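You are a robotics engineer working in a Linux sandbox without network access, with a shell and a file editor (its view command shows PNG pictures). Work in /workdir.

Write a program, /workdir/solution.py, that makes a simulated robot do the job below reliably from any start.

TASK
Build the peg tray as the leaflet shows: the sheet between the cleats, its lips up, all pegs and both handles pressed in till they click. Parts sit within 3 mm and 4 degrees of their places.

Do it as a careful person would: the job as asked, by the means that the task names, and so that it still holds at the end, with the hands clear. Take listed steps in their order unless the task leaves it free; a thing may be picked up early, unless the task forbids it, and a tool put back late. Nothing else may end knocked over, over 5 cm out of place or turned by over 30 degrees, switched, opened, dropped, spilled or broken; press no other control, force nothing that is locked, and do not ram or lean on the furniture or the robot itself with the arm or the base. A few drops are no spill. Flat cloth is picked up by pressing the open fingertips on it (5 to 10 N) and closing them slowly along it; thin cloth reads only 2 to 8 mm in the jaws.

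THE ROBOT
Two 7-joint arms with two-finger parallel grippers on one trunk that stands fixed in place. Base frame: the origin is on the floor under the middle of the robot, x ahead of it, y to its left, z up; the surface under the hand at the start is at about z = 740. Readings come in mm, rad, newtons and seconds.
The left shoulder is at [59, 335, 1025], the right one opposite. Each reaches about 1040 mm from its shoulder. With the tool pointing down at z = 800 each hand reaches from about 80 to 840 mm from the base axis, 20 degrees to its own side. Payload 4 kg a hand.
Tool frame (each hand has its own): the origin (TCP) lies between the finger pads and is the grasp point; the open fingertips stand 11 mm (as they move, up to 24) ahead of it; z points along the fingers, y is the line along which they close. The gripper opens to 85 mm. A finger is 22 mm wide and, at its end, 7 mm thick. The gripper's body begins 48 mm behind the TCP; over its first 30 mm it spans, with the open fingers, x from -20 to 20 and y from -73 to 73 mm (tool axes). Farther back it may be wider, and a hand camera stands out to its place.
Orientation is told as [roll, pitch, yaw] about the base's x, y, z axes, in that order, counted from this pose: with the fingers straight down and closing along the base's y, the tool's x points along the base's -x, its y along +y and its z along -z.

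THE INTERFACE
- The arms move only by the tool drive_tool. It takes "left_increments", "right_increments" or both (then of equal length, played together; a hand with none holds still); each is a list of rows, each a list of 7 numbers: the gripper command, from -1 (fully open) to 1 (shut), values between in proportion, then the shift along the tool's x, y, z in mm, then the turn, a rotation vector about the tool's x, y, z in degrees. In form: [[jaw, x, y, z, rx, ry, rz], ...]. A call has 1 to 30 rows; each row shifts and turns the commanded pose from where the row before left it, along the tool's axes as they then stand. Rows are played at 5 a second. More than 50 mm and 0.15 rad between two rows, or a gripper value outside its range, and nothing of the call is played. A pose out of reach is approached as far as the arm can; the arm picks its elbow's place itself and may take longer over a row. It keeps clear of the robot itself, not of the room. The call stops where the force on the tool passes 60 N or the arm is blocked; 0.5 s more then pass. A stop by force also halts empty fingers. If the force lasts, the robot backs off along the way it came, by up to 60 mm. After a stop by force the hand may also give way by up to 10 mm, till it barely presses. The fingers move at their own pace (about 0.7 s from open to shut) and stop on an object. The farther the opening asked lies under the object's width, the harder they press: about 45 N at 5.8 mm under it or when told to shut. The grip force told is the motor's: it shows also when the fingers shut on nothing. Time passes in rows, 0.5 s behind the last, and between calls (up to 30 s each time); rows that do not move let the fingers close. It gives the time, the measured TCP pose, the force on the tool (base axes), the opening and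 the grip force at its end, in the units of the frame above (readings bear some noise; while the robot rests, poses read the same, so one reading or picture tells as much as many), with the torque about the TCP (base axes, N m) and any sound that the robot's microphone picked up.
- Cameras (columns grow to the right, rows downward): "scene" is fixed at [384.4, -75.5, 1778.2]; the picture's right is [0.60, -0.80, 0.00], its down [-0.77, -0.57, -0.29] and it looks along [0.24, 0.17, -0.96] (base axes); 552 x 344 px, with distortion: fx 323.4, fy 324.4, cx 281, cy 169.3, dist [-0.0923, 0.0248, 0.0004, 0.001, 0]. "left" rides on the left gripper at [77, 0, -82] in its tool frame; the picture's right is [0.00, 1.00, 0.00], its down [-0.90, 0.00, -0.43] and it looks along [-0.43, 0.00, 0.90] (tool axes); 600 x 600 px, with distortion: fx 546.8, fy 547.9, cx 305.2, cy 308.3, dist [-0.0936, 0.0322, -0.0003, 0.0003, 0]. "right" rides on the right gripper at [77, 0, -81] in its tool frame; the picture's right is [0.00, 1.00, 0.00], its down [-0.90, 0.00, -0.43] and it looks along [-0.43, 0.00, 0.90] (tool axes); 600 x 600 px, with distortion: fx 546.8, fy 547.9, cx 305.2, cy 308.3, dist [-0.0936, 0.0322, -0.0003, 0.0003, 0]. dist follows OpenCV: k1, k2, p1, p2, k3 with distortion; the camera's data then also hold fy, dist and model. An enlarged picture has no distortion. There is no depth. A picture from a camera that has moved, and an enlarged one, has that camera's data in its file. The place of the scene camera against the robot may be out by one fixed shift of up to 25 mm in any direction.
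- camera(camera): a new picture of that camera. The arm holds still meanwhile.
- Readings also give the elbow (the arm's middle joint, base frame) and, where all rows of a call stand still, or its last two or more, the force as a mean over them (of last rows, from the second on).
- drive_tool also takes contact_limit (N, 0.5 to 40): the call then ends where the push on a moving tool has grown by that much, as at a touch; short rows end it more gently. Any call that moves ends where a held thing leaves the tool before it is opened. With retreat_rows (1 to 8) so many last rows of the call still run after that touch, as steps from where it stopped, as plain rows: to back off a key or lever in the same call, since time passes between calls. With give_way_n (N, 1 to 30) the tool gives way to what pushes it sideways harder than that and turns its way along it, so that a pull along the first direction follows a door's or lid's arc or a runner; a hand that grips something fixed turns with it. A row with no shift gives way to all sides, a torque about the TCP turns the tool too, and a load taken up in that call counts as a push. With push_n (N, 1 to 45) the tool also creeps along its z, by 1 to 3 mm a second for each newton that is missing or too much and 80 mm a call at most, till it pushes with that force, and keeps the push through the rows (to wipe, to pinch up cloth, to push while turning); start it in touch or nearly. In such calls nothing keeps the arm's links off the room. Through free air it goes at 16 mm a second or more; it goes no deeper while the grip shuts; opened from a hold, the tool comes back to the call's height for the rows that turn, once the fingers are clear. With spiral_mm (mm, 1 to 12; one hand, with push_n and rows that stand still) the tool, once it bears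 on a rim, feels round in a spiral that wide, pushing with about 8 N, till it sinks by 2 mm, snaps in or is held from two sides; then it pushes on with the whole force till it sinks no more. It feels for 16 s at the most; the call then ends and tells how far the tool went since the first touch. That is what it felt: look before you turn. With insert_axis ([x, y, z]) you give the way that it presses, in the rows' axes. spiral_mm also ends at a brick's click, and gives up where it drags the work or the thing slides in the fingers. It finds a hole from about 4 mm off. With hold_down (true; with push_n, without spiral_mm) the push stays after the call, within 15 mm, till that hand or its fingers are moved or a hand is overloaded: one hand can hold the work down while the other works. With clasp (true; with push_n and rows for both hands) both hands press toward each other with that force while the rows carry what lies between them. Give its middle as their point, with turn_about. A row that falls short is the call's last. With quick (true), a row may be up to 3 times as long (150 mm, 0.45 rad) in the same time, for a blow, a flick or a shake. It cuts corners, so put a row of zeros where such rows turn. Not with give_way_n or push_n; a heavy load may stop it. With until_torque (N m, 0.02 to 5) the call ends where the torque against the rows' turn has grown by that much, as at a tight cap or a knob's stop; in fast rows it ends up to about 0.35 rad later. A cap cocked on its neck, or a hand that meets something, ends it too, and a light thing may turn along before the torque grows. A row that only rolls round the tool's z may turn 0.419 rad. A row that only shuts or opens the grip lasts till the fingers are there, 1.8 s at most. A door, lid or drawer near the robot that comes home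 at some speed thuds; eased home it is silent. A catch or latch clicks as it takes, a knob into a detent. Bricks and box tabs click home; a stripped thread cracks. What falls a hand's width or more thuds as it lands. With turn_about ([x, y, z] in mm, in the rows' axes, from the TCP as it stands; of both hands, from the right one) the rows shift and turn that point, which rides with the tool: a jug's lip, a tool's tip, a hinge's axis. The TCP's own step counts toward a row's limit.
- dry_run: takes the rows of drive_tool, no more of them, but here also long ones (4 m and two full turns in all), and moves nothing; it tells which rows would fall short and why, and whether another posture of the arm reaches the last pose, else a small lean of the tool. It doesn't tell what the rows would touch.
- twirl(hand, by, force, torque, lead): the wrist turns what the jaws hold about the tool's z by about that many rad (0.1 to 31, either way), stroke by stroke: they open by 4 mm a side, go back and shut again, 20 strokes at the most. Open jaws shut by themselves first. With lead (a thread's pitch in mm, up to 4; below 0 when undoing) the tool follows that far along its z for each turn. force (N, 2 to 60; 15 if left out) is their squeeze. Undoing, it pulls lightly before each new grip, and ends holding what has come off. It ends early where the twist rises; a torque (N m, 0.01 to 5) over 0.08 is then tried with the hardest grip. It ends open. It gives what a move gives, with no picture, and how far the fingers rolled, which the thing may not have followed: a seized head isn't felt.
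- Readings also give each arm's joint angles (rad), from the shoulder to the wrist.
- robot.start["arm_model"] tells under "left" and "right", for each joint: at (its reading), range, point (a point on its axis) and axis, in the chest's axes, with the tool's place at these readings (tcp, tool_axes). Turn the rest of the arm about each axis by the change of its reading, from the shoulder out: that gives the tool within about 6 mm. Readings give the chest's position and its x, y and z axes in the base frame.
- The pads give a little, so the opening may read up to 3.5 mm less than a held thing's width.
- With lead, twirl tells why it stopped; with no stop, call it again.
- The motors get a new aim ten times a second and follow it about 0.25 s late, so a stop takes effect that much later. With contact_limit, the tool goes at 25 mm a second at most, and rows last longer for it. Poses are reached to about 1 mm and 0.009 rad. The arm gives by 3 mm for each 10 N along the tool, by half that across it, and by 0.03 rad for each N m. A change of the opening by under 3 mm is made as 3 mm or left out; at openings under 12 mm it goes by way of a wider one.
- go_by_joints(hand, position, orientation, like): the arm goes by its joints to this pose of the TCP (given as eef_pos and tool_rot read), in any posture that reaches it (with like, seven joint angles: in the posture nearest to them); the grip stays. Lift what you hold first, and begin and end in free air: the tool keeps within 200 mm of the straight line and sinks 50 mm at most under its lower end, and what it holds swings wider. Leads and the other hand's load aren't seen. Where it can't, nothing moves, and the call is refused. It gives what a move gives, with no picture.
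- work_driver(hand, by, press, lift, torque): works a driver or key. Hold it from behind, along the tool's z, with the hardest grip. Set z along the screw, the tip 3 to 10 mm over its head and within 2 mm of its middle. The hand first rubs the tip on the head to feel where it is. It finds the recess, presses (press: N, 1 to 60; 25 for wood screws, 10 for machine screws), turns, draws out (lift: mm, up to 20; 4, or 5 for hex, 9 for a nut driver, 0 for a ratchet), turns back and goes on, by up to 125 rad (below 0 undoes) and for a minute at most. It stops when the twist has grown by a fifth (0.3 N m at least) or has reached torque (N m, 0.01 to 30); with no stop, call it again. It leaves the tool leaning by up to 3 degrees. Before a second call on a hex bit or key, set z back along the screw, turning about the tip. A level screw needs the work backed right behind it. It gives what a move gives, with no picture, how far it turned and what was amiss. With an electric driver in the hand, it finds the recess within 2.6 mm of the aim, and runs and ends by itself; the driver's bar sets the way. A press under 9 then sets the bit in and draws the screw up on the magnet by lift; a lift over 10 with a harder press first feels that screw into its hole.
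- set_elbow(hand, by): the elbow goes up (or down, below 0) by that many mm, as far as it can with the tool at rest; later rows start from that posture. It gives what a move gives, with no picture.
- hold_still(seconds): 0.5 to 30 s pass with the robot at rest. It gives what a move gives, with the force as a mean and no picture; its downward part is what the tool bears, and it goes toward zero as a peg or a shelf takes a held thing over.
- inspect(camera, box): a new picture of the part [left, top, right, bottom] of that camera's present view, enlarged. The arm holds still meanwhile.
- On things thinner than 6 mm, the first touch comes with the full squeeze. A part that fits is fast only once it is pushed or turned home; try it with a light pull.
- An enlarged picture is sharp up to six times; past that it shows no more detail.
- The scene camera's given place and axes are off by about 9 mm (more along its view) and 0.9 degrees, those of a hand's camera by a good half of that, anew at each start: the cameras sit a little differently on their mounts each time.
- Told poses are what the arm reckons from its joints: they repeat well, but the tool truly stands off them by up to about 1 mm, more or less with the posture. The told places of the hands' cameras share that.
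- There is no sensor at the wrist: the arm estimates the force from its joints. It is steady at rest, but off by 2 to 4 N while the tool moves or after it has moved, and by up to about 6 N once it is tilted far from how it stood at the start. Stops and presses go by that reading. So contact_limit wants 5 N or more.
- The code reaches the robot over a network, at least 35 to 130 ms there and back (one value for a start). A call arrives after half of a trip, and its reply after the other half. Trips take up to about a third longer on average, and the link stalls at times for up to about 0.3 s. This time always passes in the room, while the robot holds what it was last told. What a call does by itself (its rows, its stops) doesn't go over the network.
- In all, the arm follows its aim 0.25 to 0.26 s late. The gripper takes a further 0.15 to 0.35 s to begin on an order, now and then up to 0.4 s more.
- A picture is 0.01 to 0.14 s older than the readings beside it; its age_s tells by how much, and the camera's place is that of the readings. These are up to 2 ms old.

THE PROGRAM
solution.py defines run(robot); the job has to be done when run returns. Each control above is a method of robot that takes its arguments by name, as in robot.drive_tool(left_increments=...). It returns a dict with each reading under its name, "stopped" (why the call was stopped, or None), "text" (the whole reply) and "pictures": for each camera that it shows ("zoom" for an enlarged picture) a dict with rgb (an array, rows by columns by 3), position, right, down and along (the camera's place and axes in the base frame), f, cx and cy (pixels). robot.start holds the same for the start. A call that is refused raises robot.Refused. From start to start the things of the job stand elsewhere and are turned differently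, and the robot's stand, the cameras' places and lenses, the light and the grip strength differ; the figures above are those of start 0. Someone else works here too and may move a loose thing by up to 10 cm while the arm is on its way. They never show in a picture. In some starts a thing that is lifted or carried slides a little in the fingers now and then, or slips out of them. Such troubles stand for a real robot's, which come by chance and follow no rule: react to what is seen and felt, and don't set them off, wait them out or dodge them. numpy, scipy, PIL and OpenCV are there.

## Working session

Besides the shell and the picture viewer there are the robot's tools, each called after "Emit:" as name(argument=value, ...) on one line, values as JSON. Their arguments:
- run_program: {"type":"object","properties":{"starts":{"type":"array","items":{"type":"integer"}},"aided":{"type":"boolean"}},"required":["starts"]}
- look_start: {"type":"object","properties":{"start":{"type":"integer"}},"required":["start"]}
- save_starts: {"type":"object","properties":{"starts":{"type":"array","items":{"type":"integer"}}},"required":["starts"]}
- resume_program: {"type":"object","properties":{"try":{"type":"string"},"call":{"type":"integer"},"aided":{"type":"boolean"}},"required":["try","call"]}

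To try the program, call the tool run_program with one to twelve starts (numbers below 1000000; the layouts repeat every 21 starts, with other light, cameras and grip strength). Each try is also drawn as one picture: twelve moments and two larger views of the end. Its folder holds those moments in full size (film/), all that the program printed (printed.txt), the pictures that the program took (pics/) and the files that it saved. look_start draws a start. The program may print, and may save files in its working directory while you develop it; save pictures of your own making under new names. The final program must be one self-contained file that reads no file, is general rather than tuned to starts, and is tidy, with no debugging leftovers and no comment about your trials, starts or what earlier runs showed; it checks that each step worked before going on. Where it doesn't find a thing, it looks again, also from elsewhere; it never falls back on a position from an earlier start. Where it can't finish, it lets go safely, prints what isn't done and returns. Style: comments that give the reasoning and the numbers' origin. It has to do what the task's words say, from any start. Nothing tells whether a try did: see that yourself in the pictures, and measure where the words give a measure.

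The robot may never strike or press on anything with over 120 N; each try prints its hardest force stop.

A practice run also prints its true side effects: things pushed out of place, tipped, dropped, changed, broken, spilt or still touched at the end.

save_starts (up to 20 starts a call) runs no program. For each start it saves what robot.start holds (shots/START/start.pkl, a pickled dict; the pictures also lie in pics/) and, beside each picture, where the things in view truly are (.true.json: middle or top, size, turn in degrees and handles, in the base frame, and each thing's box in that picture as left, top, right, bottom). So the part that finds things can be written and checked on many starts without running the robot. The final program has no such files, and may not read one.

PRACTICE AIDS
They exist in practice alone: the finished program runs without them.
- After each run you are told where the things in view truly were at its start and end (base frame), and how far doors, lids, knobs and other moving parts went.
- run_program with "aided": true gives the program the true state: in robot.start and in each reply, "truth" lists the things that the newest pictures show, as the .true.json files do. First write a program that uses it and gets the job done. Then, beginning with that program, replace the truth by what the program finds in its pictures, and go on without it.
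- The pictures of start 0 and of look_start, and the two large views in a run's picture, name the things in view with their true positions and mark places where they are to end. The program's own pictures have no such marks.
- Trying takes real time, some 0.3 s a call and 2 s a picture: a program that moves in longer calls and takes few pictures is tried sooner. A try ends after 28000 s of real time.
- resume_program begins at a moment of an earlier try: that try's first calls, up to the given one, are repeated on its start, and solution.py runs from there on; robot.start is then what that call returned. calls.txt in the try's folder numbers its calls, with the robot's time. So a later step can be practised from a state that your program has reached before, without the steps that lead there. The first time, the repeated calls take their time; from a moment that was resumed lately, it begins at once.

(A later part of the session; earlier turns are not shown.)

Emit:
run_program(starts=[0,1,2,3,4,5,6,7,8,9,10,11], aided=true)

```text
start 0: the program crashed; ended at 0 s after 0 calls; force stops 0; side effects: none; picture: runs/029_start0/film.png
truly, at the start (base frame, mm): tray board middle [682.0, 187.0, 750.0], turned -110.0 degrees; facing sheet middle [685.0, 534.0, 749.0], turned 174.0 degrees; locating peg middle [555.0, -52.0, 761.0], turned -90.0 degrees; locating peg middle [555.0, -100.0, 761.0], turned -90.0 degrees; locating peg middle [555.0, -148.0, 761.0], turned -90.0 degrees; locating peg middle [605.0, -52.0, 761.0], turned -90.0 degrees; locating peg middle [605.0, -100.0, 761.0], turned -90.0 degrees; locating peg middle [605.0, -148.0, 761.0], turned -90.0 degrees; carrying handle middle [740.0, -65.0, 775.0], turned -90.0 degrees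; carrying handle middle [740.0, -135.0, 775.0], turned -90.0 degrees
truly, at the end (base frame, mm): tray board middle [682.0, 187.0, 750.0], turned -110.0 degrees; facing sheet middle [685.0, 534.0, 749.0], turned 174.0 degrees; locating peg middle [555.0, -52.0, 761.0], turned -90.0 degrees; locating peg middle [555.0, -100.0, 761.0], turned -90.0 degrees; locating peg middle [555.0, -148.0, 761.0], turned -90.0 degrees; locating peg middle [605.0, -52.0, 761.0], turned -90.0 degrees; locating peg middle [605.0, -100.0, 761.0], turned -90.0 degrees; locating peg middle [605.0, -148.0, 761.0], turned -90.0 degrees; carrying handle middle [740.0, -65.0, 775.0], turned -90.0 degrees; carrying handle middle [740.0, -135.0, 775.0], turned -90.0 degrees
Traceback (most recent call last):
  File "solution.py", line 1790, in run
    if not (prepare(cell) and persist(cell, "finding the parts", 2, lambda: take_stock(cell))): return
            ^^^^^^^
NameError: name 'prepare' is not defined

start 1: the program crashed; ended at 0 s after 0 calls; force stops 0; side effects: none; picture: runs/029_start1/film.png
truly, at the start (base frame, mm): tray board middle [651.0, 194.0, 750.0], turned -82.0 degrees; facing sheet middle [670.0, 601.0, 749.0], turned 67.0 degrees; locating peg middle [555.0, -52.0, 761.0], turned -90.0 degrees; locating peg middle [555.0, -100.0, 761.0], turned -90.0 degrees; locating peg middle [555.0, -148.0, 761.0], turned -90.0 degrees; locating peg middle [605.0, -52.0, 761.0], turned -90.0 degrees; locating peg middle [605.0, -100.0, 761.0], turned -90.0 degrees; locating peg middle [605.0, -148.0, 761.0], turned -90.0 degrees; carrying handle middle [740.0, -65.0, 775.0], turned -90.0 degrees; carrying handle middle [740.0, -135.0, 775.0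], turned -90.0 degrees
truly, at the end (base frame, mm): tray board middle [651.0, 194.0, 750.0], turned -82.0 degrees; facing sheet middle [670.0, 601.0, 749.0], turned 67.0 degrees; locating peg middle [555.0, -52.0, 761.0], turned -90.0 degrees; locating peg middle [555.0, -100.0, 761.0], turned -90.0 degrees; locating peg middle [555.0, -148.0, 761.0], turned -90.0 degrees; locating peg middle [605.0, -52.0, 761.0], turned -90.0 degrees; locating peg middle [605.0, -100.0, 761.0], turned -90.0 degrees; locating peg middle [605.0, -148.0, 761.0], turned -90.0 degrees; carrying handle middle [740.0, -65.0, 775.0], turned -90.0 degrees; carrying handle middle [740.0, -135.0, 775.0], turned -90.0 degrees
Traceback (most recent call last):
  File "solution.py", line 1790, in run
    if not (prepare(cell) and persist(cell, "finding the parts", 2, lambda: take_stock(cell))): return
            ^^^^^^^
NameError: name 'prepare' is not defined

start 2: the program crashed; ended at 0 s after 0 calls; force stops 0; side effects: none; picture: runs/029_start2/film.png
truly, at the start (base frame, mm): tray board middle [705.0, 181.0, 750.0], turned 1.0 degrees; facing sheet middle [738.0, 419.0, 749.0], turned -179.0 degrees; locating peg middle [555.0, -102.0, 761.0], turned -90.0 degrees; locating peg middle [555.0, -150.0, 761.0], turned -90.0 degrees; locating peg middle [555.0, -198.0, 761.0], turned -90.0 degrees; locating peg middle [605.0, -102.0, 761.0], turned -90.0 degrees; locating peg middle [605.0, -150.0, 761.0], turned -90.0 degrees; locating peg middle [605.0, -198.0, 761.0], turned -90.0 degrees; carrying handle middle [740.0, -115.0, 775.0], turned -90.0 degrees; carrying handle middle [740.0, -185.0, 775.0], turned -90.0 degrees
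truly, at the end (base frame, mm): tray board middle [705.0, 181.0, 750.0], turned 1.0 degrees; facing sheet middle [738.0, 419.0, 749.0], turned -179.0 degrees; locating peg middle [555.0, -102.0, 761.0], turned -90.0 degrees; locating peg middle [555.0, -150.0, 761.0], turned -90.0 degrees; locating peg middle [555.0, -198.0, 761.0], turned -90.0 degrees; locating peg middle [605.0, -102.0, 761.0], turned -90.0 degrees; locating peg middle [605.0, -150.0, 761.0], turned -90.0 degrees; locating peg middle [605.0, -198.0, 761.0], turned -90.0 degrees; carrying handle middle [740.0, -115.0, 775.0], turned -90.0 degrees; carrying handle middle [740.0, -185.0, 775.0], turned -90.0 degrees
Traceback (most recent call last):
  File "solution.py", line 1790, in run
    if not (prepare(cell) and persist(cell, "finding the parts", 2, lambda: take_stock(cell))): return
            ^^^^^^^
NameError: name 'prepare' is not defined

start 3: the program crashed; ended at 0 s after 0 calls; force stops 0; side effects: none; picture: runs/029_start3/film.png
truly, at the start (base frame, mm): tray board middle [693.0, 244.0, 750.0], turned 170.0 degrees; facing sheet middle [705.0, 599.0, 749.0], turned -128.0 degrees; locating peg middle [555.0, -52.0, 761.0], turned -90.0 degrees; locating peg middle [555.0, -100.0, 761.0], turned -90.0 degrees; locating peg middle [555.0, -148.0, 761.0], turned -90.0 degrees; locating peg middle [605.0, -52.0, 761.0], turned -90.0 degrees; locating peg middle [605.0, -100.0, 761.0], turned -90.0 degrees; locating peg middle [605.0, -148.0, 761.0], turned -90.0 degrees; carrying handle middle [740.0, -65.0, 775.0], turned -90.0 degrees; carrying handle middle [740.0, -135.0, 775.0], turned -90.0 degrees
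truly, at the end (base frame, mm): tray board middle [693.0, 244.0, 750.0], turned 170.0 degrees; facing sheet middle [705.0, 599.0, 749.0], turned -128.0 degrees; locating peg middle [555.0, -52.0, 761.0], turned -90.0 degrees; locating peg middle [555.0, -100.0, 761.0], turned -90.0 degrees; locating peg middle [555.0, -148.0, 761.0], turned -90.0 degrees; locating peg middle [605.0, -52.0, 761.0], turned -90.0 degrees; locating peg middle [605.0, -100.0, 761.0], turned -90.0 degrees; locating peg middle [605.0, -148.0, 761.0], turned -90.0 degrees; carrying handle middle [740.0, -65.0, 775.0], turned -90.0 degrees; carrying handle middle [740.0, -135.0, 775.0], turned -90.0 degrees
Traceback (most recent call last):
  File "solution.py", line 1790, in run
    if not (prepare(cell) and persist(cell, "finding the parts", 2, lambda: take_stock(cell))): return
            ^^^^^^^
NameError: name 'prepare' is not defined

start 4: the program crashed; ended at 0 s after 0 calls; force stops 0; side effects: none; picture: runs/029_start4/film.png
truly, at the start (base frame, mm): tray board middle [669.0, 129.0, 750.0], turned -99.0 degrees; facing sheet middle [792.0, 478.0, 749.0], turned -1.0 degrees; locating peg middle [555.0, -102.0, 761.0], turned -90.0 degrees; locating peg middle [555.0, -150.0, 761.0], turned -90.0 degrees; locating peg middle [555.0, -198.0, 761.0], turned -90.0 degrees; locating peg middle [605.0, -102.0, 761.0], turned -90.0 degrees; locating peg middle [605.0, -150.0, 761.0], turned -90.0 degrees; locating peg middle [605.0, -198.0, 761.0], turned -90.0 degrees; carrying handle middle [740.0, -115.0, 775.0], turned -90.0 degrees; carrying handle middle [740.0, -185.0, 775.0], turned -90.0 degrees
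truly, at the end (base frame, mm): tray board middle [669.0, 129.0, 750.0], turned -99.0 degrees; facing sheet middle [792.0, 478.0, 749.0], turned -1.0 degrees; locating peg middle [555.0, -102.0, 761.0], turned -90.0 degrees; locating peg middle [555.0, -150.0, 761.0], turned -90.0 degrees; locating peg middle [555.0, -198.0, 761.0], turned -90.0 degrees; locating peg middle [605.0, -102.0, 761.0], turned -90.0 degrees; locating peg middle [605.0, -150.0, 761.0], turned -90.0 degrees; locating peg middle [605.0, -198.0, 761.0], turned -90.0 degrees; carrying handle middle [740.0, -115.0, 775.0], turned -90.0 degrees; carrying handle middle [740.0, -185.0, 775.0], turned -90.0 degrees
Traceback (most recent call last):
  File "solution.py", line 1790, in run
    if not (prepare(cell) and persist(cell, "finding the parts", 2, lambda: take_stock(cell))): return
            ^^^^^^^
NameError: name 'prepare' is not defined

start 5: the program crashed; ended at 0 s after 0 calls; force stops 0; side effects: none; picture: runs/029_start5/film.png
truly, at the start (base frame, mm): tray board middle [671.0, 146.0, 750.0], turned -2.0 degrees; facing sheet middle [744.0, 428.0, 749.0], turned -3.0 degrees; locating peg middle [555.0, -152.0, 761.0], turned -90.0 degrees; locating peg middle [555.0, -200.0, 761.0], turned -90.0 degrees; locating peg middle [555.0, -248.0, 761.0], turned -90.0 degrees; locating peg middle [605.0, -152.0, 761.0], turned -90.0 degrees; locating peg middle [605.0, -200.0, 761.0], turned -90.0 degrees; locating peg middle [605.0, -248.0, 761.0], turned -90.0 degrees; carrying handle middle [740.0, -165.0, 775.0], turned -90.0 degrees; carrying handle middle [740.0, -235.0, 775.0], turned -90.0 degrees
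truly, at the end (base frame, mm): tray board middle [671.0, 146.0, 750.0], turned -2.0 degrees; facing sheet middle [744.0, 428.0, 749.0], turned -3.0 degrees; locating peg middle [555.0, -152.0, 761.0], turned -90.0 degrees; locating peg middle [555.0, -200.0, 761.0], turned -90.0 degrees; locating peg middle [555.0, -248.0, 761.0], turned -90.0 degrees; locating peg middle [605.0, -152.0, 761.0], turned -90.0 degrees; locating peg middle [605.0, -200.0, 761.0], turned -90.0 degrees; locating peg middle [605.0, -248.0, 761.0], turned -90.0 degrees; carrying handle middle [740.0, -165.0, 775.0], turned -90.0 degrees; carrying handle middle [740.0, -235.0, 775.0], turned -90.0 degrees
Traceback (most recent call last):
  File "solution.py", line 1790, in run
    if not (prepare(cell) and persist(cell, "finding the parts", 2, lambda: take_stock(cell))): return
            ^^^^^^^
NameError: name 'prepare' is not defined

start 6: the program crashed; ended at 0 s after 0 calls; force stops 0; side effects: none; picture: runs/029_start6/film.png
truly, at the start (base frame, mm): tray board middle [679.0, 174.0, 750.0], turned 145.0 degrees; facing sheet middle [732.0, 572.0, 749.0], turned -170.0 degrees; locating peg middle [555.0, -52.0, 761.0], turned -90.0 degrees; locating peg middle [555.0, -100.0, 761.0], turned -90.0 degrees; locating peg middle [555.0, -148.0, 761.0], turned -90.0 degrees; locating peg middle [605.0, -52.0, 761.0], turned -90.0 degrees; locating peg middle [605.0, -100.0, 761.0], turned -90.0 degrees; locating peg middle [605.0, -148.0, 761.0], turned -90.0 degrees; carrying handle middle [740.0, -65.0, 775.0], turned -90.0 degrees; carrying handle middle [740.0, -135.0, 775.0], turned -90.0 degrees
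truly, at the end (base frame, mm): tray board middle [679.0, 174.0, 750.0], turned 145.0 degrees; facing sheet middle [732.0, 572.0, 749.0], turned -170.0 degrees; locating peg middle [555.0, -52.0, 761.0], turned -90.0 degrees; locating peg middle [555.0, -100.0, 761.0], turned -90.0 degrees; locating peg middle [555.0, -148.0, 761.0], turned -90.0 degrees; locating peg middle [605.0, -52.0, 761.0], turned -90.0 degrees; locating peg middle [605.0, -100.0, 761.0], turned -90.0 degrees; locating peg middle [605.0, -148.0, 761.0], turned -90.0 degrees; carrying handle middle [740.0, -65.0, 775.0], turned -90.0 degrees; carrying handle middle [740.0, -135.0, 775.0], turned -90.0 degrees
Traceback (most recent call last):
  File "solution.py", line 1790, in run
    if not (prepare(cell) and persist(cell, "finding the parts", 2, lambda: take_stock(cell))): return
            ^^^^^^^
NameError: name 'prepare' is not defined

start 7: the program crashed; ended at 0 s after 0 calls; force stops 0; side effects: none; picture: runs/029_start7/film.png
truly, at the start (base frame, mm): tray board middle [698.0, 247.0, 750.0], turned -18.0 degrees; facing sheet middle [727.0, 528.0, 749.0], turned 173.0 degrees; locating peg middle [555.0, -2.0, 761.0], turned -90.0 degrees; locating peg middle [555.0, -50.0, 761.0], turned -90.0 degrees; locating peg middle [555.0, -98.0, 761.0], turned -90.0 degrees; locating peg middle [605.0, -2.0, 761.0], turned -90.0 degrees; locating peg middle [605.0, -50.0, 761.0], turned -90.0 degrees; locating peg middle [605.0, -98.0, 761.0], turned -90.0 degrees; carrying handle middle [740.0, -15.0, 775.0], turned -90.0 degrees; carrying handle middle [740.0, -85.0, 775.0], turned -90.0 degrees
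truly, at the end (base frame, mm): tray board middle [698.0, 247.0, 750.0], turned -18.0 degrees; facing sheet middle [727.0, 528.0, 749.0], turned 173.0 degrees; locating peg middle [555.0, -2.0, 761.0], turned -90.0 degrees; locating peg middle [555.0, -50.0, 761.0], turned -90.0 degrees; locating peg middle [555.0, -98.0, 761.0], turned -90.0 degrees; locating peg middle [605.0, -2.0, 761.0], turned -90.0 degrees; locating peg middle [605.0, -50.0, 761.0], turned -90.0 degrees; locating peg middle [605.0, -98.0, 761.0], turned -90.0 degrees; carrying handle middle [740.0, -15.0, 775.0], turned -90.0 degrees; carrying handle middle [740.0, -85.0, 775.0], turned -90.0 degrees
Traceback (most recent call last):
  File "solution.py", line 1790, in run
    if not (prepare(cell) and persist(cell, "finding the parts", 2, lambda: take_stock(cell))): return
            ^^^^^^^
NameError: name 'prepare' is not defined

start 8: the program crashed; ended at 0 s after 0 calls; force stops 0; side effects: none; picture: runs/029_start8/film.png
truly, at the start (base frame, mm): tray board middle [738.0, 173.0, 750.0], turned -22.0 degrees; facing sheet middle [758.0, 534.0, 749.0], turned -41.0 degrees; locating peg middle [605.0, -102.0, 761.0], turned -90.0 degrees; locating peg middle [605.0, -150.0, 761.0], turned -90.0 degrees; locating peg middle [605.0, -198.0, 761.0], turned -90.0 degrees; locating peg middle [655.0, -102.0, 761.0], turned -90.0 degrees; locating peg middle [655.0, -150.0, 761.0], turned -90.0 degrees; locating peg middle [655.0, -198.0, 761.0], turned -90.0 degrees; carrying handle middle [790.0, -115.0, 775.0], turned -90.0 degrees; carrying handle middle [790.0, -185.0, 775.0], turned -90.0 degrees
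truly, at the end (base frame, mm): tray board middle [738.0, 173.0, 750.0], turned -22.0 degrees; facing sheet middle [758.0, 534.0, 749.0], turned -41.0 degrees; locating peg middle [605.0, -102.0, 761.0], turned -90.0 degrees; locating peg middle [605.0, -150.0, 761.0], turned -90.0 degrees; locating peg middle [605.0, -198.0, 761.0], turned -90.0 degrees; locating peg middle [655.0, -102.0, 761.0], turned -90.0 degrees; locating peg middle [655.0, -150.0, 761.0], turned -90.0 degrees; locating peg middle [655.0, -198.0, 761.0], turned -90.0 degrees; carrying handle middle [790.0, -115.0, 775.0], turned -90.0 degrees; carrying handle middle [790.0, -185.0, 775.0], turned -90.0 degrees
Traceback (most recent call last):
  File "solution.py", line 1790, in run
    if not (prepare(cell) and persist(cell, "finding the parts", 2, lambda: take_stock(cell))): return
            ^^^^^^^
NameError: name 'prepare' is not defined

start 9: the program crashed; ended at 0 s after 0 calls; force stops 0; side effects: none; picture: runs/029_start9/film.png
truly, at the start (base frame, mm): tray board middle [639.0, 195.0, 750.0], turned -81.0 degrees; facing sheet middle [694.0, 549.0, 749.0], turned 9.0 degrees; locating peg middle [555.0, -52.0, 761.0], turned -90.0 degrees; locating peg middle [555.0, -100.0, 761.0], turned -90.0 degrees; locating peg middle [555.0, -148.0, 761.0], turned -90.0 degrees; locating peg middle [605.0, -52.0, 761.0], turned -90.0 degrees; locating peg middle [605.0, -100.0, 761.0], turned -90.0 degrees; locating peg middle [605.0, -148.0, 761.0], turned -90.0 degrees; carrying handle middle [740.0, -65.0, 775.0], turned -90.0 degrees; carrying handle middle [740.0, -135.0, 775.0], turned -90.0 degrees
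truly, at the end (base frame, mm): tray board middle [639.0, 195.0, 750.0], turned -81.0 degrees; facing sheet middle [694.0, 549.0, 749.0], turned 9.0 degrees; locating peg middle [555.0, -52.0, 761.0], turned -90.0 degrees; locating peg middle [555.0, -100.0, 761.0], turned -90.0 degrees; locating peg middle [555.0, -148.0, 761.0], turned -90.0 degrees; locating peg middle [605.0, -52.0, 761.0], turned -90.0 degrees; locating peg middle [605.0, -100.0, 761.0], turned -90.0 degrees; locating peg middle [605.0, -148.0, 761.0], turned -90.0 degrees; carrying handle middle [740.0, -65.0, 775.0], turned -90.0 degrees; carrying handle middle [740.0, -135.0, 775.0], turned -90.0 degrees
Traceback (most recent call last):
  File "solution.py", line 1790, in run
    if not (prepare(cell) and persist(cell, "finding the parts", 2, lambda: take_stock(cell))): return
            ^^^^^^^
NameError: name 'prepare' is not defined

start 10: the program crashed; ended at 0 s after 0 calls; force stops 0; side effects: none; picture: runs/029_start10/film.png
truly, at the start (base frame, mm): tray board middle [682.0, 126.0, 750.0], turned 10.0 degrees; facing sheet middle [687.0, 440.0, 749.0], turned 16.0 degrees; locating peg middle [555.0, -102.0, 761.0], turned -90.0 degrees; locating peg middle [555.0, -150.0, 761.0], turned -90.0 degrees; locating peg middle [555.0, -198.0, 761.0], turned -90.0 degrees; locating peg middle [605.0, -102.0, 761.0], turned -90.0 degrees; locating peg middle [605.0, -150.0, 761.0], turned -90.0 degrees; locating peg middle [605.0, -198.0, 761.0], turned -90.0 degrees; carrying handle middle [740.0, -115.0, 775.0], turned -90.0 degrees; carrying handle middle [740.0, -185.0, 775.0], turned -90.0 degrees
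truly, at the end (base frame, mm): tray board middle [682.0, 126.0, 750.0], turned 10.0 degrees; facing sheet middle [687.0, 440.0, 749.0], turned 16.0 degrees; locating peg middle [555.0, -102.0, 761.0], turned -90.0 degrees; locating peg middle [555.0, -150.0, 761.0], turned -90.0 degrees; locating peg middle [555.0, -198.0, 761.0], turned -90.0 degrees; locating peg middle [605.0, -102.0, 761.0], turned -90.0 degrees; locating peg middle [605.0, -150.0, 761.0], turned -90.0 degrees; locating peg middle [605.0, -198.0, 761.0], turned -90.0 degrees; carrying handle middle [740.0, -115.0, 775.0], turned -90.0 degrees; carrying handle middle [740.0, -185.0, 775.0], turned -90.0 degrees
Traceback (most recent call last):
  File "solution.py", line 1790, in run
    if not (prepare(cell) and persist(cell, "finding the parts", 2, lambda: take_stock(cell))): return
            ^^^^^^^
NameError: name 'prepare' is not defined

start 11: the program crashed; ended at 0 s after 0 calls; force stops 0; side effects: none; picture: runs/029_start11/film.png
truly, at the start (base frame, mm): tray board middle [743.0, 156.0, 750.0], turned 15.0 degrees; facing sheet middle [771.0, 458.0, 749.0], turned 21.0 degrees; locating peg middle [605.0, -102.0, 761.0], turned -90.0 degrees; locating peg middle [605.0, -150.0, 761.0], turned -90.0 degrees; locating peg middle [605.0, -198.0, 761.0], turned -90.0 degrees; locating peg middle [655.0, -102.0, 761.0], turned -90.0 degrees; locating peg middle [655.0, -150.0, 761.0], turned -90.0 degrees; locating peg middle [655.0, -198.0, 761.0], turned -90.0 degrees; carrying handle middle [790.0, -115.0, 775.0], turned -90.0 degrees; carrying handle middle [790.0, -185.0, 775.0], turned -90.0 degrees
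truly, at the end (base frame, mm): tray board middle [743.0, 156.0, 750.0], turned 15.0 degrees; facing sheet middle [771.0, 458.0, 749.0], turned 21.0 degrees; locating peg middle [605.0, -102.0, 761.0], turned -90.0 degrees; locating peg middle [605.0, -150.0, 761.0], turned -90.0 degrees; locating peg middle [605.0, -198.0, 761.0], turned -90.0 degrees; locating peg middle [655.0, -102.0, 761.0], turned -90.0 degrees; locating peg middle [655.0, -150.0, 761.0], turned -90.0 degrees; locating peg middle [655.0, -198.0, 761.0], turned -90.0 degrees; carrying handle middle [790.0, -115.0, 775.0], turned -90.0 degrees; carrying handle middle [790.0, -185.0, 775.0], turned -90.0 degrees
Traceback (most recent call last):
  File "solution.py", line 1790, in run
    if not (prepare(cell) and persist(cell, "finding the parts", 2, lambda: take_stock(cell))): return
            ^^^^^^^
NameError: name 'prepare' is not defined
```

```bash
cd /workdir && cat dev/mk.sh && wc -l src/*.py dev/*.py && cat dev/e8.py && cat src/9_run.py
```

```text
#!/bin/bash
# usage: mk.sh [experiment.py]
cd /workdir; cat src/[1-8]*.py dev/dbg.py ${1:-src/9_run.py} > solution.py; python3 -m py_compile solution.py
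   155 src/1_head.py
   315 src/2_view.py
   269 src/3_solid.py
   304 src/4_arm.py
   131 src/5_cell.py
   149 src/6_sheet.py
   392 src/7_parts.py
    51 src/9_run.py
    34 dev/b2.py
    76 dev/base.py
    60 dev/bench.py
    56 dev/dbg.py
    31 dev/e1.py
     5 dev/e2.py
    35 dev/e3.py
    14 dev/e4.py
    37 dev/e5.py
    50 dev/e6.py
    54 dev/e7.py
    28 dev/e8.py
    43 dev/geo.py
    12 dev/lay.py
    37 dev/lib.py
    43 dev/m1.py
    16 dev/m2.py
    24 dev/m3.py
     9 dev/mont.py
     9 dev/pk2png.py
    15 dev/state.py
    21 dev/t1.py
    13 dev/t2.py
    25 dev/t3.py
    29 dev/t4.py
    20 dev/t5.py
    19 dev/t6.py
     9 dev/w1.py
     9 dev/w2.py
     7 dev/w3.py
    10 dev/w4.py
    10 dev/w5.py
  2626 total

# induced drops: each of a few parts is let fall once, somewhere on its way
PARTS=[0,4,6]
def run(robot):
    global carry, mount_parts
    robot = Spy(robot); cell = Cell(robot)
    chance = np.random.default_rng(int(abs(robot.start['left_eef_pos'][0]*1000+robot.start['pictures']['left']['rgb'].sum()))%100000)
    real = carry; todo=[False]
    def carry(arm, kind, grip, goal):
        if not todo[0]: return real(arm, kind, grip, goal)
        todo[0]=False
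        arm.go(shifted(arm.aim, 18 * UP), step=6)
        poses = arm.path(way(arm, kind, inverse(grip), arm.aim, goal @ inverse(grip)), 30)[:30]
        n = chance.integers(0, max(len(poses)-3,1)); rows = arm.rows(poses[:n+4])
        for r in rows[n:]: r[0] = 1-2*(arm.opening+8)/85
        cell.reply = robot.drive_tool(**{arm.name+'_increments': rows}); arm.holding=False
        dbg('INDUCED', n, len(poses), arm.tool)
        raise Setback('induced')
    if not (prepare(cell) and persist(cell, "finding the parts", 2, lambda: take_stock(cell))): return
    places = [(PEG, pose(hole + SHEET_THICK * UP)) for hole in PEG_HOLES]
    places += [(HANDLE, upright(end * HANDLE_HOLES[-1, 0], 0, 0, np.pi / 2)) for end in chance.permutation([1, -1])]
    order = list(chance.permutation(6)[:2])+[6]
    for number in order:
        kind, place = places[number]; todo[0]=True
        dbg("PART", number, cell.robot.n, cell.reply["time_s"])
        if persist(cell, f"part {number}", 6, Errand(cell, kind, place).advance):
            cell.mounted.append((kind, place)); dbg('DONE part', number, cell.reply['time_s'])
    import time; dbg("DONE", len(cell.mounted), cell.reply["time_s"], TIMES, time.process_time())


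# ---------------------------------------------------------------- the whole job

def persist(cell, name, tries, step):
    """Does a step, and begins it again after a setback or while it gives False; False where it can't be done."""
    for _ in range(tries):
        try:
            if step() is not False:
                return True
        except (Setback, cell.robot.Refused) as why:
            print(f"{name}: {why}")
            dbg("SETBACK", name, why, cell.robot.n); cell.robot.camera(camera="scene")
            for _ in range(3):
                with contextlib.suppress(Setback, cell.robot.Refused):
                    cell.let_go()
                    break
    print(f"not done: {name}")
    return False


def prepare(cell):
    if not all(persist(cell, f"{arm.name} camera", 3, lambda: cell.calibrate(arm)) for arm in cell.arms[::-1]):
        return False
    import pickle; c=cell; pickle.dump((c.board,c.left.mount,c.right.mount,c.left.mount_error,c.right.mount_error),open('state.pkl','wb'))
    cell.sheet_place = cell.board[:3, 3] + [20, 350, 0]
    return persist(cell, "sheet", 7, lambda: lay_sheet(cell))


def mount_parts(cell):
    dbg("CALL", cell.robot.n)
    if not persist(cell, "finding the parts", 2, lambda: take_stock(cell)):
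        return False
    far = 1 if (cell.board[:3, 3] - SHOULDER["right"]) @ cell.board[:3, 0] > 0 else -1
    places = [(PEG, pose(hole + SHEET_THICK * UP)) for hole in PEG_HOLES]
    places += [(HANDLE, upright(end * HANDLE_HOLES[-1, 0], 0, 0, np.pi / 2)) for end in (far, -far)]
    for number, (kind, place) in enumerate(places, 1):
        dbg("PART", number, cell.robot.n, cell.reply["time_s"])
        if persist(cell, f"part {number} of 8, a {kind.name}", 10, Errand(cell, kind, place).advance):
            cell.mounted.append((kind, place))
    return len(cell.mounted) == len(places)


def run(robot):
    robot = Spy(robot)
    cell = Cell(robot)
    done = prepare(cell) and mount_parts(cell)
    for arm in cell.arms:
        persist(cell, f"parking the {arm.name} arm", 2, arm.park)
    print("The tray is built." if done else "The tray isn't finished.")
    import time; dbg("DONE", done, cell.reply["time_s"], TIMES, time.process_time())
```

```bash
cd /workdir && cat src/1_head.py src/4_arm.py
```

```text
"""Builds the peg tray in the leaflet's order: sheet, six pegs, two handles.

Lengths are in mm, angles in rad, poses are 4 x 4 matrices in the base frame.
A part's own origin lies where it meets the face that it sits on, z up; the
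long side of board, sheet and handle is x.
"""
import contextlib
import functools
import itertools

import cv2
import numpy as np
from scipy.ndimage import map_coordinates, maximum_filter, minimum_filter
from scipy.optimize import least_squares
from scipy.spatial.transform import Rotation

DEG = np.pi / 180
UP = np.array([0.0, 0.0, 1.0])

# The parts' sizes, measured in the hand cameras' pictures and by touch.
TABLE_Z = 740.0
BOARD_Z = TABLE_Z + 16.0
PEG_STAND_Z, HANDLE_STAND_Z = TABLE_Z + 18.0, TABLE_Z + 16.0
CLEAR_Z = TABLE_Z + 130.0      # with the TCP here, the fingertips pass 40 mm over the handles
INLAND_X = 660.0               # 190 mm from the table's front edge
BOARD_HALF = np.array([168.0, 105.0])
BOARD_CORNERS = np.array([[x, y, 0.0] for x in (-168, 168) for y in (-105, 105)])
SHEET_HALF = np.array([140.0, 95.0])
SHEET_THICK = 2.0
LIP_Y = SHEET_HALF[1] - SHEET_THICK / 2
PEG_HOLES = np.array([[x, y, 0.0] for x in (-100, 0, 100) for y in (-49, 49)])
HANDLE_HOLES = np.array([[x, y, 0.0] for x in (-157, 157) for y in (-50, 50)])
PEG_HOLE_R, HANDLE_HOLE_R, SHEET_HOLE_R = 6.4, 4.3, 7.0
HEAD_R, HEAD_SIDE, HEAD_TOP, STEM_R, STEM_LONG = 12.9, 10.5, 20.0, 6.0, 13.0
BAR_R, BAR_Z, LEG_X, BEND_R, COLLAR_R, PIN_R, PIN_LONG = 4.9, 44.0, 50.0, 10.0, 6.5, 4.0, 11.0

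# The robot: shoulders from the task, link lengths from its arm model.
SHOULDER = {"left": np.array([59.0, 335.0, 1025.0]), "right": np.array([59.0, -335.0, 1025.0])}
UPPER_ARM, FOREARM = 420.8, 314.5
WRIST_BACK = 309.4      # from the TCP back to the wrist's bend
ARM_REACH = 712.0       # shoulder to wrist; 735 is dead straight and can't be steered
ARM_FOLD = 275.0        # the elbow's joint ends at 243
FINGERTIP = 23.5        # ahead of the TCP at openings under 40 mm
JAW_ROOM = 4.5          # between each finger and a part that it is to take
POINTING_DOWN = np.diag([-1.0, 1.0, -1.0])
CAMERA_LEAN = 25.5 * DEG    # between the fingers and the hand camera's line of sight


class Setback(Exception):
    """A step didn't work; it may work when it is begun again."""


def wrap(angle):
    return (angle + np.pi) % (2 * np.pi) - np.pi


def unit(v):
    return v / np.maximum(np.linalg.norm(v, axis=-1, keepdims=True), 1e-9)


def turn(vector):
    return Rotation.from_rotvec(vector).as_matrix()


def pose(position=(0, 0, 0), axes=np.eye(3)):
    """One pose, or a stack of them; so too in shifted, nudged and apply."""
    out = np.zeros(np.broadcast_shapes(np.shape(position)[:-1], np.shape(axes)[:-2]) + (4, 4))
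    out[..., :3, :3], out[..., :3, 3], out[..., 3, 3] = axes, position, 1
    return out


def turned(axis, angles):
    """Poses that are turned by these angles about x (0), y (1) or z (2)."""
    return pose(axes=turn(np.multiply.outer(angles, np.eye(3)[axis])))


def chained(*stacks):
    """Every product of one pose from each stack."""
    out = np.eye(4)[None]
    for stack in stacks:
        out = (out[:, None] @ np.reshape(stack, (-1, 4, 4))).reshape(-1, 4, 4)
    return out


def upright(x, y, z, yaw=0.0):
    return pose((x, y, z), turn(yaw * UP))


def yaw_of(frame):
    """The turn about the vertical that is left when the tilt is taken out."""
    return np.arctan2(frame[..., 1, 0] - frame[..., 0, 1], frame[..., 0, 0] + frame[..., 1, 1])


def tilt_of(frame):
    return np.arccos(np.clip(frame[2, 2], -1, 1))


def apply(frame, points):
    origin = frame[:3, 3] if frame.ndim == 2 else frame[:, None, :3, 3]
    return np.asarray(points, float) @ np.swapaxes(frame[..., :3, :3], -1, -2) + origin


def inverse(frame):
    return np.linalg.inv(frame)


def shifted(frame, by):
    return pose(frame[..., :3, 3] + by, frame[..., :3, :3])


def nudged(frame, six):
    """The frame, moved along and turned about its own axes."""
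    six = np.asarray(six, float)
    return frame @ pose(six[..., :3], turn(six[..., 3:]))


def swung(frame, pivot, six):
    """The frame, moved along and turned about the axes of the pose pivot."""
    return nudged(pivot, six) @ inverse(pivot) @ frame


def gap(a, b):
    """Distance and angle between two poses."""
    return (np.linalg.norm(a[:3, 3] - b[:3, 3]),
            Rotation.from_matrix(a[:3, :3].T @ b[:3, :3]).magnitude())


def circle(count):
    a = np.linspace(0, 2 * np.pi, count, endpoint=False)
    return np.stack([np.cos(a), np.sin(a), 0 * a], -1)


def steps(first, last, step):
    """Angles that are given in degrees, the last one included."""
    return np.arange(first, last + step / 2, step) * DEG


def grid(xs, ys, z=0.0):
    return np.array([[x, y, z] for x in xs for y in ys], float)


def hand_boxes(opening):
    """Low and high corners (tool axes) of boxes that hold the hand: two for each finger, then
    the links, the body, the wrist and the camera. From the task and the other hand's pictures."""
    half = opening / 2
    # The fingers swing on 57 mm links, so their tips draw back as they open.
    tip = FINGERTIP - 57 + np.sqrt(57 ** 2 - (half - 5) ** 2)
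    finger = np.array([[[-11, half, tip - 38], [11, half + 7, tip]],
                       [[-8, half, tip - 45], [8, half + 13, tip - 6]]])
    links = min(half + 42, 75)
    return np.concatenate([finger, np.sort(finger * [1, -1, 1], 1),
                           [[[-18, -links, -48], [18, links, tip - 42]], [[-20, -73, -78], [20, 73, -48]],
                            [[-45, -45, -200], [45, 45, -78]], [[20, -25, -125], [105, 25, -65]]]])


# ---------------------------------------------------------------- arms

def attitude(yaw, lean):
    """Tool axes: pointing down, turned by yaw, then tipped by the level rotation vector lean."""
    return turn([lean[0], lean[1], 0]) @ turn(yaw * UP) @ POINTING_DOWN


def yaw_and_lean(axes):
    about = np.cross(-UP, axes[:, 2])
    lean = unit(about) * np.arctan2(np.linalg.norm(about), -axes[2, 2])
    return yaw_of(axes @ POINTING_DOWN), lean[:2]


def leaning(heading, angle):
    """The lean that points the fingers that way."""
    return angle * np.array([np.sin(heading), -np.cos(heading)])


def backed(tool, by):
    """The tool, drawn back along its fingers."""
    return nudged(tool, -by * np.eye(6)[2])


class Arm:
    """One arm with its hand and camera. Rows are relative, so it keeps track of its aim."""

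    def __init__(self, cell, name):
        self.cell, self.robot, self.name = cell, cell.robot, name
        self.shoulder = SHOULDER[name]
        self.side = 1 if name == "left" else -1
        self.aim, self.aim_checks = self.tool, 9
        self.jaw = 1 - 2 * min(self.opening, 85) / 85
        self.mount = inverse(self.tool) @ told_frame(self.robot.start["pictures"][name])
        self.mount_error = np.zeros(6)
        self.lens = View(self.robot.start["pictures"][name])
        self.holding = False
        # A posture with the elbow up, as at the start, and each wrist joint mid-range.
        self.at_ease = [*self.reading("joint angles")[:4], 0.0, 0.7, 0.0]

    def reading(self, key):
        return self.cell.reply[f"{self.name}_{key}"]

    @property
    def tool(self):
        axes = Rotation.from_euler("xyz", self.reading("tool_rot")).as_matrix() @ POINTING_DOWN
        return pose(self.reading("eef_pos"), axes)

    @property
    def opening(self):
        return self.reading("opening")

    @property
    def force(self):
        return np.array(self.reading("contact_force"), float)

    def look(self, point=None, span=None):
        """The camera's whole view, or the part of it that is span mm wide about a point, enlarged."""
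        if point is None:
            reply = self.robot.camera(camera=self.name)
        else:
            self.lens.frame = nudged(self.tool @ self.mount, self.mount_error)
            last = self.lens.size - 1
            half = min(span / 2 * self.lens.scale(point), last.min() / 2)
            middle = np.clip(self.lens.pixel(point), half, last - half)
            reply = self.robot.inspect(camera=self.name, box=[int(v) for v in (*(middle - half), *(middle + half))])
        self.cell.listen(reply)
        return View(reply["pictures"][self.name if point is None else "zoom"], self.mount_error,
                    [(arm.tool, arm.opening) for arm in self.cell.arms])

    def bearing(self, point):
        return np.arctan2(point[..., 1] - self.shoulder[1], point[..., 0] - self.shoulder[0])

    @staticmethod
    def wrist(tool):
        return tool[..., :3, 3] - WRIST_BACK * tool[..., :3, 2]

    def stretch(self, tool):
        return np.linalg.norm(self.wrist(tool) - self.shoulder, axis=-1)

    def twist(self, tool):
        """The hand's turn from the middle of the last joint's range, where the camera is on
        the side away from the shoulder. The joint ends at 175 degrees either way, and the
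        elbow's place adds up to some 20."""
        return wrap(yaw_of(tool[..., :3, :3] @ POINTING_DOWN) - self.bearing(self.wrist(tool)) + np.pi)

    def strain(self, tools, most_lean=62 * DEG):
        """How awkward these poses are, with room to lift from them; infinite out of reach.
        Mainly it is the lean, and more so where the jaws lean or the camera is on the low side."""
        tools = shifted(tools, 30 * UP)
        stretch, twist = self.stretch(tools), abs(self.twist(tools))
        lean = np.arccos(np.clip(-tools[..., 2, 2], -1, 1))
        # The wrist bends by 117 degrees at most, from the forearm as it lies with the elbow up.
        line, bearing = self.wrist(tools) - self.shoulder, self.bearing(self.wrist(tools))
        pitch = np.arcsin(line[..., 2] / stretch) - np.arccos(np.clip(
            (FOREARM ** 2 + stretch ** 2 - UPPER_ARM ** 2) / (2 * FOREARM * stretch), -1, 1))
        forearm = np.stack([np.cos(pitch) * np.cos(bearing), np.cos(pitch) * np.sin(bearing), np.sin(pitch)], -1)
        bend = np.arccos(np.clip((forearm * tools[..., :3, 2]).sum(-1), -1, 1))
        cost = (lean + 0.4 * abs(tools[..., 2, 1]) + 0.5 * np.maximum(-tools[..., 2, 0], 0) + 0.1 * twist
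                + 0.004 * np.maximum(stretch - 685, 0) + 0.5 * np.maximum(0.4 - bend, 0))
        return np.where((ARM_FOLD < stretch) & (stretch < ARM_REACH) & (twist < 150 * DEG)
                        & (lean < most_lean) & (bend < 108 * DEG), cost, np.inf)

    def reaches(self, *tools):
        return np.isfinite(self.strain(np.array(tools))).all()

    def outward(self, point, lean, twist=0.0, aside=0.0):
        """Tool axes with the fingers leaning toward that point: away from the shoulder, or from farther out."""
        bearing = self.bearing(point) - self.side * aside
        return attitude(bearing + np.pi + twist, leaning(bearing, lean))

    def viewpoint(self, point, distance, lean=CAMERA_LEAN, twist=0.0, aside=0.0):
        """A tool pose with that point in the picture's middle, leaning otherwise where it has to."""
        for more in sorted(steps(-39, 39, 3), key=abs):
            axes = self.outward(point, lean + more, twist, aside)
            eye = point - distance * (axes @ self.mount[:3, 2])
            tool = pose(eye - axes @ self.mount[:3, 3], axes)
            if ARM_FOLD + 10 < self.stretch(tool) < ARM_REACH - 15:
                break
        return tool

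    def leg(self, start, goal, twist, grip):
        """The way between two poses as a function of 0 to 1. The hand turns the way round that
        keeps the last joint (now at twist) in its range, and draws in where it would overreach.
        With a grip, the held part goes straight and stays level."""
        held = pose(axes=POINTING_DOWN) if grip is None else grip
        a, b = start @ held, goal @ held
        (yaw, lean), (end_yaw, end_lean) = (yaw_and_lean(f[:3, :3] @ POINTING_DOWN) for f in (a, b))
        needed = self.bearing(self.wrist(goal)) - self.bearing(self.wrist(start)) + self.twist(goal) - twist
        by = wrap(end_yaw - yaw)
        if abs(by) > 10 * DEG:
            by = needed + wrap(by - needed)
        limit = max(ARM_REACH, self.stretch(start), self.stretch(goal)) + 3

        def at(s):
            axes = attitude(yaw + s * by, lean + s * (end_lean - lean)) @ POINTING_DOWN
            tool = pose(a[:3, 3] + s * (b - a)[:3, 3], axes) @ inverse(held)
            inward = unit((self.shoulder - self.wrist(tool)) * [1, 1, 0])
            return shifted(tool, max(self.stretch(tool) - limit, 0) * inward)
        return at

    def path(self, goals, step, grip=None):
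        """Poses a row apart from the aim through the goals, eased at each leg's ends."""
        joint = -self.side * self.reading("joint angles")[6]
        start, poses = self.aim, []
        twist = joint + wrap(self.twist(start) - joint)
        for goal in goals:
            at, shares = self.leg(start, goal, twist, grip), np.linspace(0, 1, 21)
            gaps = np.array([gap(at(a), at(b)) for a, b in zip(shares, shares[1:])])
            # A row takes 50 mm and 0.15 rad at most; slow moves turn slowly too.
            rows = np.r_[0, np.cumsum((gaps / [step, min(0.135, 0.004 * step)]).max(1) + 1e-9)]
            count = int(np.ceil(rows[-1] + 1.0))
            pace = np.minimum(1, 0.5 * np.minimum(np.arange(count) + 1, count - np.arange(count)))
            poses += [at(s) for s in np.interp(np.cumsum(pace) / pace.sum() * rows[-1], rows, shares)]
            start, twist = goal, self.twist(goal)
        return poses

    def rows(self, poses):
        rows = []
        for a, b in zip([self.aim] + poses, poses):
            move = inverse(a) @ b
            spin = Rotation.from_matrix(move[:3, :3]).as_rotvec(degrees=True)
            rows.append([float(v) for v in (self.jaw, *move[:3, 3], *spin)])
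        return rows

    def could(self, *goals):
        """Whether its joints would take it through these poses."""
        poses = self.path(goals, 45)
        try:
            rows = self.rows(poses[::-1][::1 + len(poses) // 30][::-1])
            return "short" not in self.robot.dry_run(**{f"{self.name}_increments": rows})["text"]
        except self.robot.Refused:
            return False

    def drive(self, poses, **options):
        """Plays the poses, 30 to a call; False where the arm was stopped on the way."""
        for first in range(0, len(poses), 30):
            some = poses[first:first + 30]
            reply = self.cell.note(self.robot.drive_tool(**{f"{self.name}_increments": self.rows(some)}, **options))
            short = "out of reach" in reply["text"]
            if reply["stopped"] or short or "push_n" in options:
                self.aim, self.aim_checks = self.tool, 1
                if short:
                    show(self, "SHORT")
                    raise Setback(f"the {self.name} arm can't reach there")
                return not reply["stopped"]
            self.aim = some[-1]
        return True

    def go(self, *goals, step=45.0, grip=None):
        """Moves through free air and comes to rest."""
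        poses = self.path(goals, step, grip)
        if not self.drive(poses + poses[-1:]):
            show(self, "STOPPED")
            raise Setback(f"the {self.name} arm was stopped: {self.cell.reply['stopped']}")
        # After a stop the aim is known only from one reading. The arm comes to rest about
        # 0.5 mm to any side of its aim, so the mean of the next readings tells it better.
        if gap(self.aim, self.tool)[0] > 3:
            self.aim, self.aim_checks = self.tool, 1
        elif self.aim_checks < 6:
            self.aim_checks += 1
            off = inverse(self.aim) @ self.tool
            self.aim = nudged(self.aim, np.r_[off[:3, 3], Rotation.from_matrix(off[:3, :3]).as_rotvec()]
                              / self.aim_checks)

    def settle(self, goal, step=12.0, grip=None):
        """Goes to the goal, then leads the aim by what the arm has stopped short."""
        self.go(goal, step=step, grip=grip)
        for _ in range(3):
            distance, angle = gap(self.tool, goal)
            if distance < 0.45 and angle < 0.2 * DEG:
                break
            self.drive([goal @ inverse(self.tool) @ self.aim] * 2)

    def feel(self, goal, limit=8.0, step=3.0):
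        """Moves slowly toward the goal; True where it touched something first."""
        return not self.drive(self.path([goal], step), contact_limit=limit)

    def set_jaws(self, opening):
        self.jaw = 1 - 2 * opening / 85
        self.holding = False
        self.drive([self.aim])

    def grasp(self, width, tolerance=1.2):
        """Shuts the jaws on a thing of that width."""
        self.set_jaws(0)
        if abs(self.opening - width) > tolerance:
            raise Setback(f"the jaws shut to {self.opening:.1f} mm instead of {width:.1f}")
        self.holding = True

    def release(self, clearance=JAW_ROOM):
        self.set_jaws(min(self.opening + 2 * clearance, 85))

    def relax(self):
        """Takes the aim back to where the tool is, which ends a push."""
        self.drive(self.path([self.tool], 5))

    def above(self, tool, z):
        """That pose, raised to z at least, and drawn in where it would then overreach."""
        tool = shifted(tool, max(z - tool[2, 3], 0) * UP)
        inward = unit((self.shoulder - self.wrist(tool)) * [1, 1, 0])
        return shifted(tool, max(self.stretch(tool) - ARM_REACH - 8, 0) * inward)

    def rise(self, z=CLEAR_Z):
        if self.aim[2, 3] < z - 1:
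            self.go(self.above(self.aim, z), step=25)

    def travel(self, goal, opening=None):
        """Goes to the goal over all that is on the table; the jaws change up there."""
        self.rise()
        if opening is not None and abs(self.opening - opening) > 3:
            self.set_jaws(opening)
        self.go(*([self.above(goal, CLEAR_Z)] if goal[2, 3] < CLEAR_Z - 1 else []), goal)

    def swing(self, goal):
        """Goes there by the joints, which ends in an easy posture whatever it began in; False if it can't."""
        self.rise()
        angles = Rotation.from_matrix(goal[:3, :3] @ POINTING_DOWN).as_euler("xyz")
        try:
            reply = self.robot.go_by_joints(hand=self.name, position=goal[:3, 3].tolist(),
                                            orientation=angles.tolist(), like=self.at_ease)
        except self.robot.Refused as why:
            dbg("REFUSED", str(why)[:200])
            return False
        self.cell.note(reply)
        self.aim, self.aim_checks = self.tool, 1
        return gap(self.tool, goal)[0] < 10

    def park(self):
        """Out to its own side, clear of the other arm and of the work."""
        bearing = self.side * 30 * DEG
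        point = np.r_[self.shoulder[:2] + 560 * np.array([np.cos(bearing), np.sin(bearing)]), TABLE_Z + 270]
        goal = pose(point, self.outward(point, 10 * DEG))
        if gap(self.aim, goal)[0] > 10 and not self.swing(goal):
            self.travel(goal)

    def views_of(self, point, span, elevation, marks=None):
        """Yields enlarged views of a point, each from another side. The other hand should hide
        few of the marks. The fingers fill the picture's foot, so the point may be set high in it."""
        other = self.cell.other(self)
        looking_ahead = pose(axes=[[0, 0, 1], [-1, 0, 0], [0, -1, 0]])
        eyes = chained(pose(point), turned(2, self.bearing(point) + steps(-100, 100, 10)), turned(1, elevation),
                       pose(grid((-310, -380, -450), [0])))
        aims = chained(turned(1, steps(0, 11, 11)), looking_ahead, turned(2, steps(-150, 180, 30)))
        tools = chained(eyes, aims) @ inverse(self.mount)
        headings = np.repeat(yaw_of(eyes), len(aims))
        costs = [np.linalg.norm(eye - point) / 500
                 + (0 if marks is None else 4 * hidden(eye, marks, other.tool, other.opening).mean()) for eye in eyes[:, :3, 3]]
        costs = np.repeat(costs, len(aims)) + self.strain(tools, 80 * DEG)
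        # Each hand is some 50 mm thick about its axis and its camera.
        hand = np.r_[np.linspace(FINGERTIP * UP, -WRIST_BACK * UP, 6), self.mount[None, :3, 3]]
        apart = np.linalg.norm(apply(tools, hand)[:, :, None] - apply(other.tool, hand), axis=-1).min((1, 2))
        costs[(apart < 140) | (tools[:, 2, 3] < CLEAR_Z) | ~self.cell.terrain.clears(shifted(tools, -40 * UP), 76)] = np.inf
        aside = np.full(len(tools), 70 * DEG)
        self.rise()
        self.set_jaws(85)
        for _ in range(10):
            best = np.argmin(np.where(aside > 35 * DEG, costs - 1.5 * aside, np.inf))
            if aside[best] < 35 * DEG or np.isinf(costs[best]):
                return
            if self.swing(tools[best]):
                aside = np.minimum(aside, abs(wrap(headings - headings[best])))
                dbg("   view", self.name, "heading %.0f" % (headings[best] / DEG), self.tool, self.reading("joint angles"), self.cell.reply["time_s"])
                yield self.look(point, span)
            costs[np.linalg.norm(self.wrist(tools) - self.wrist(tools[best]), axis=-1) < 70] = np.inf
```

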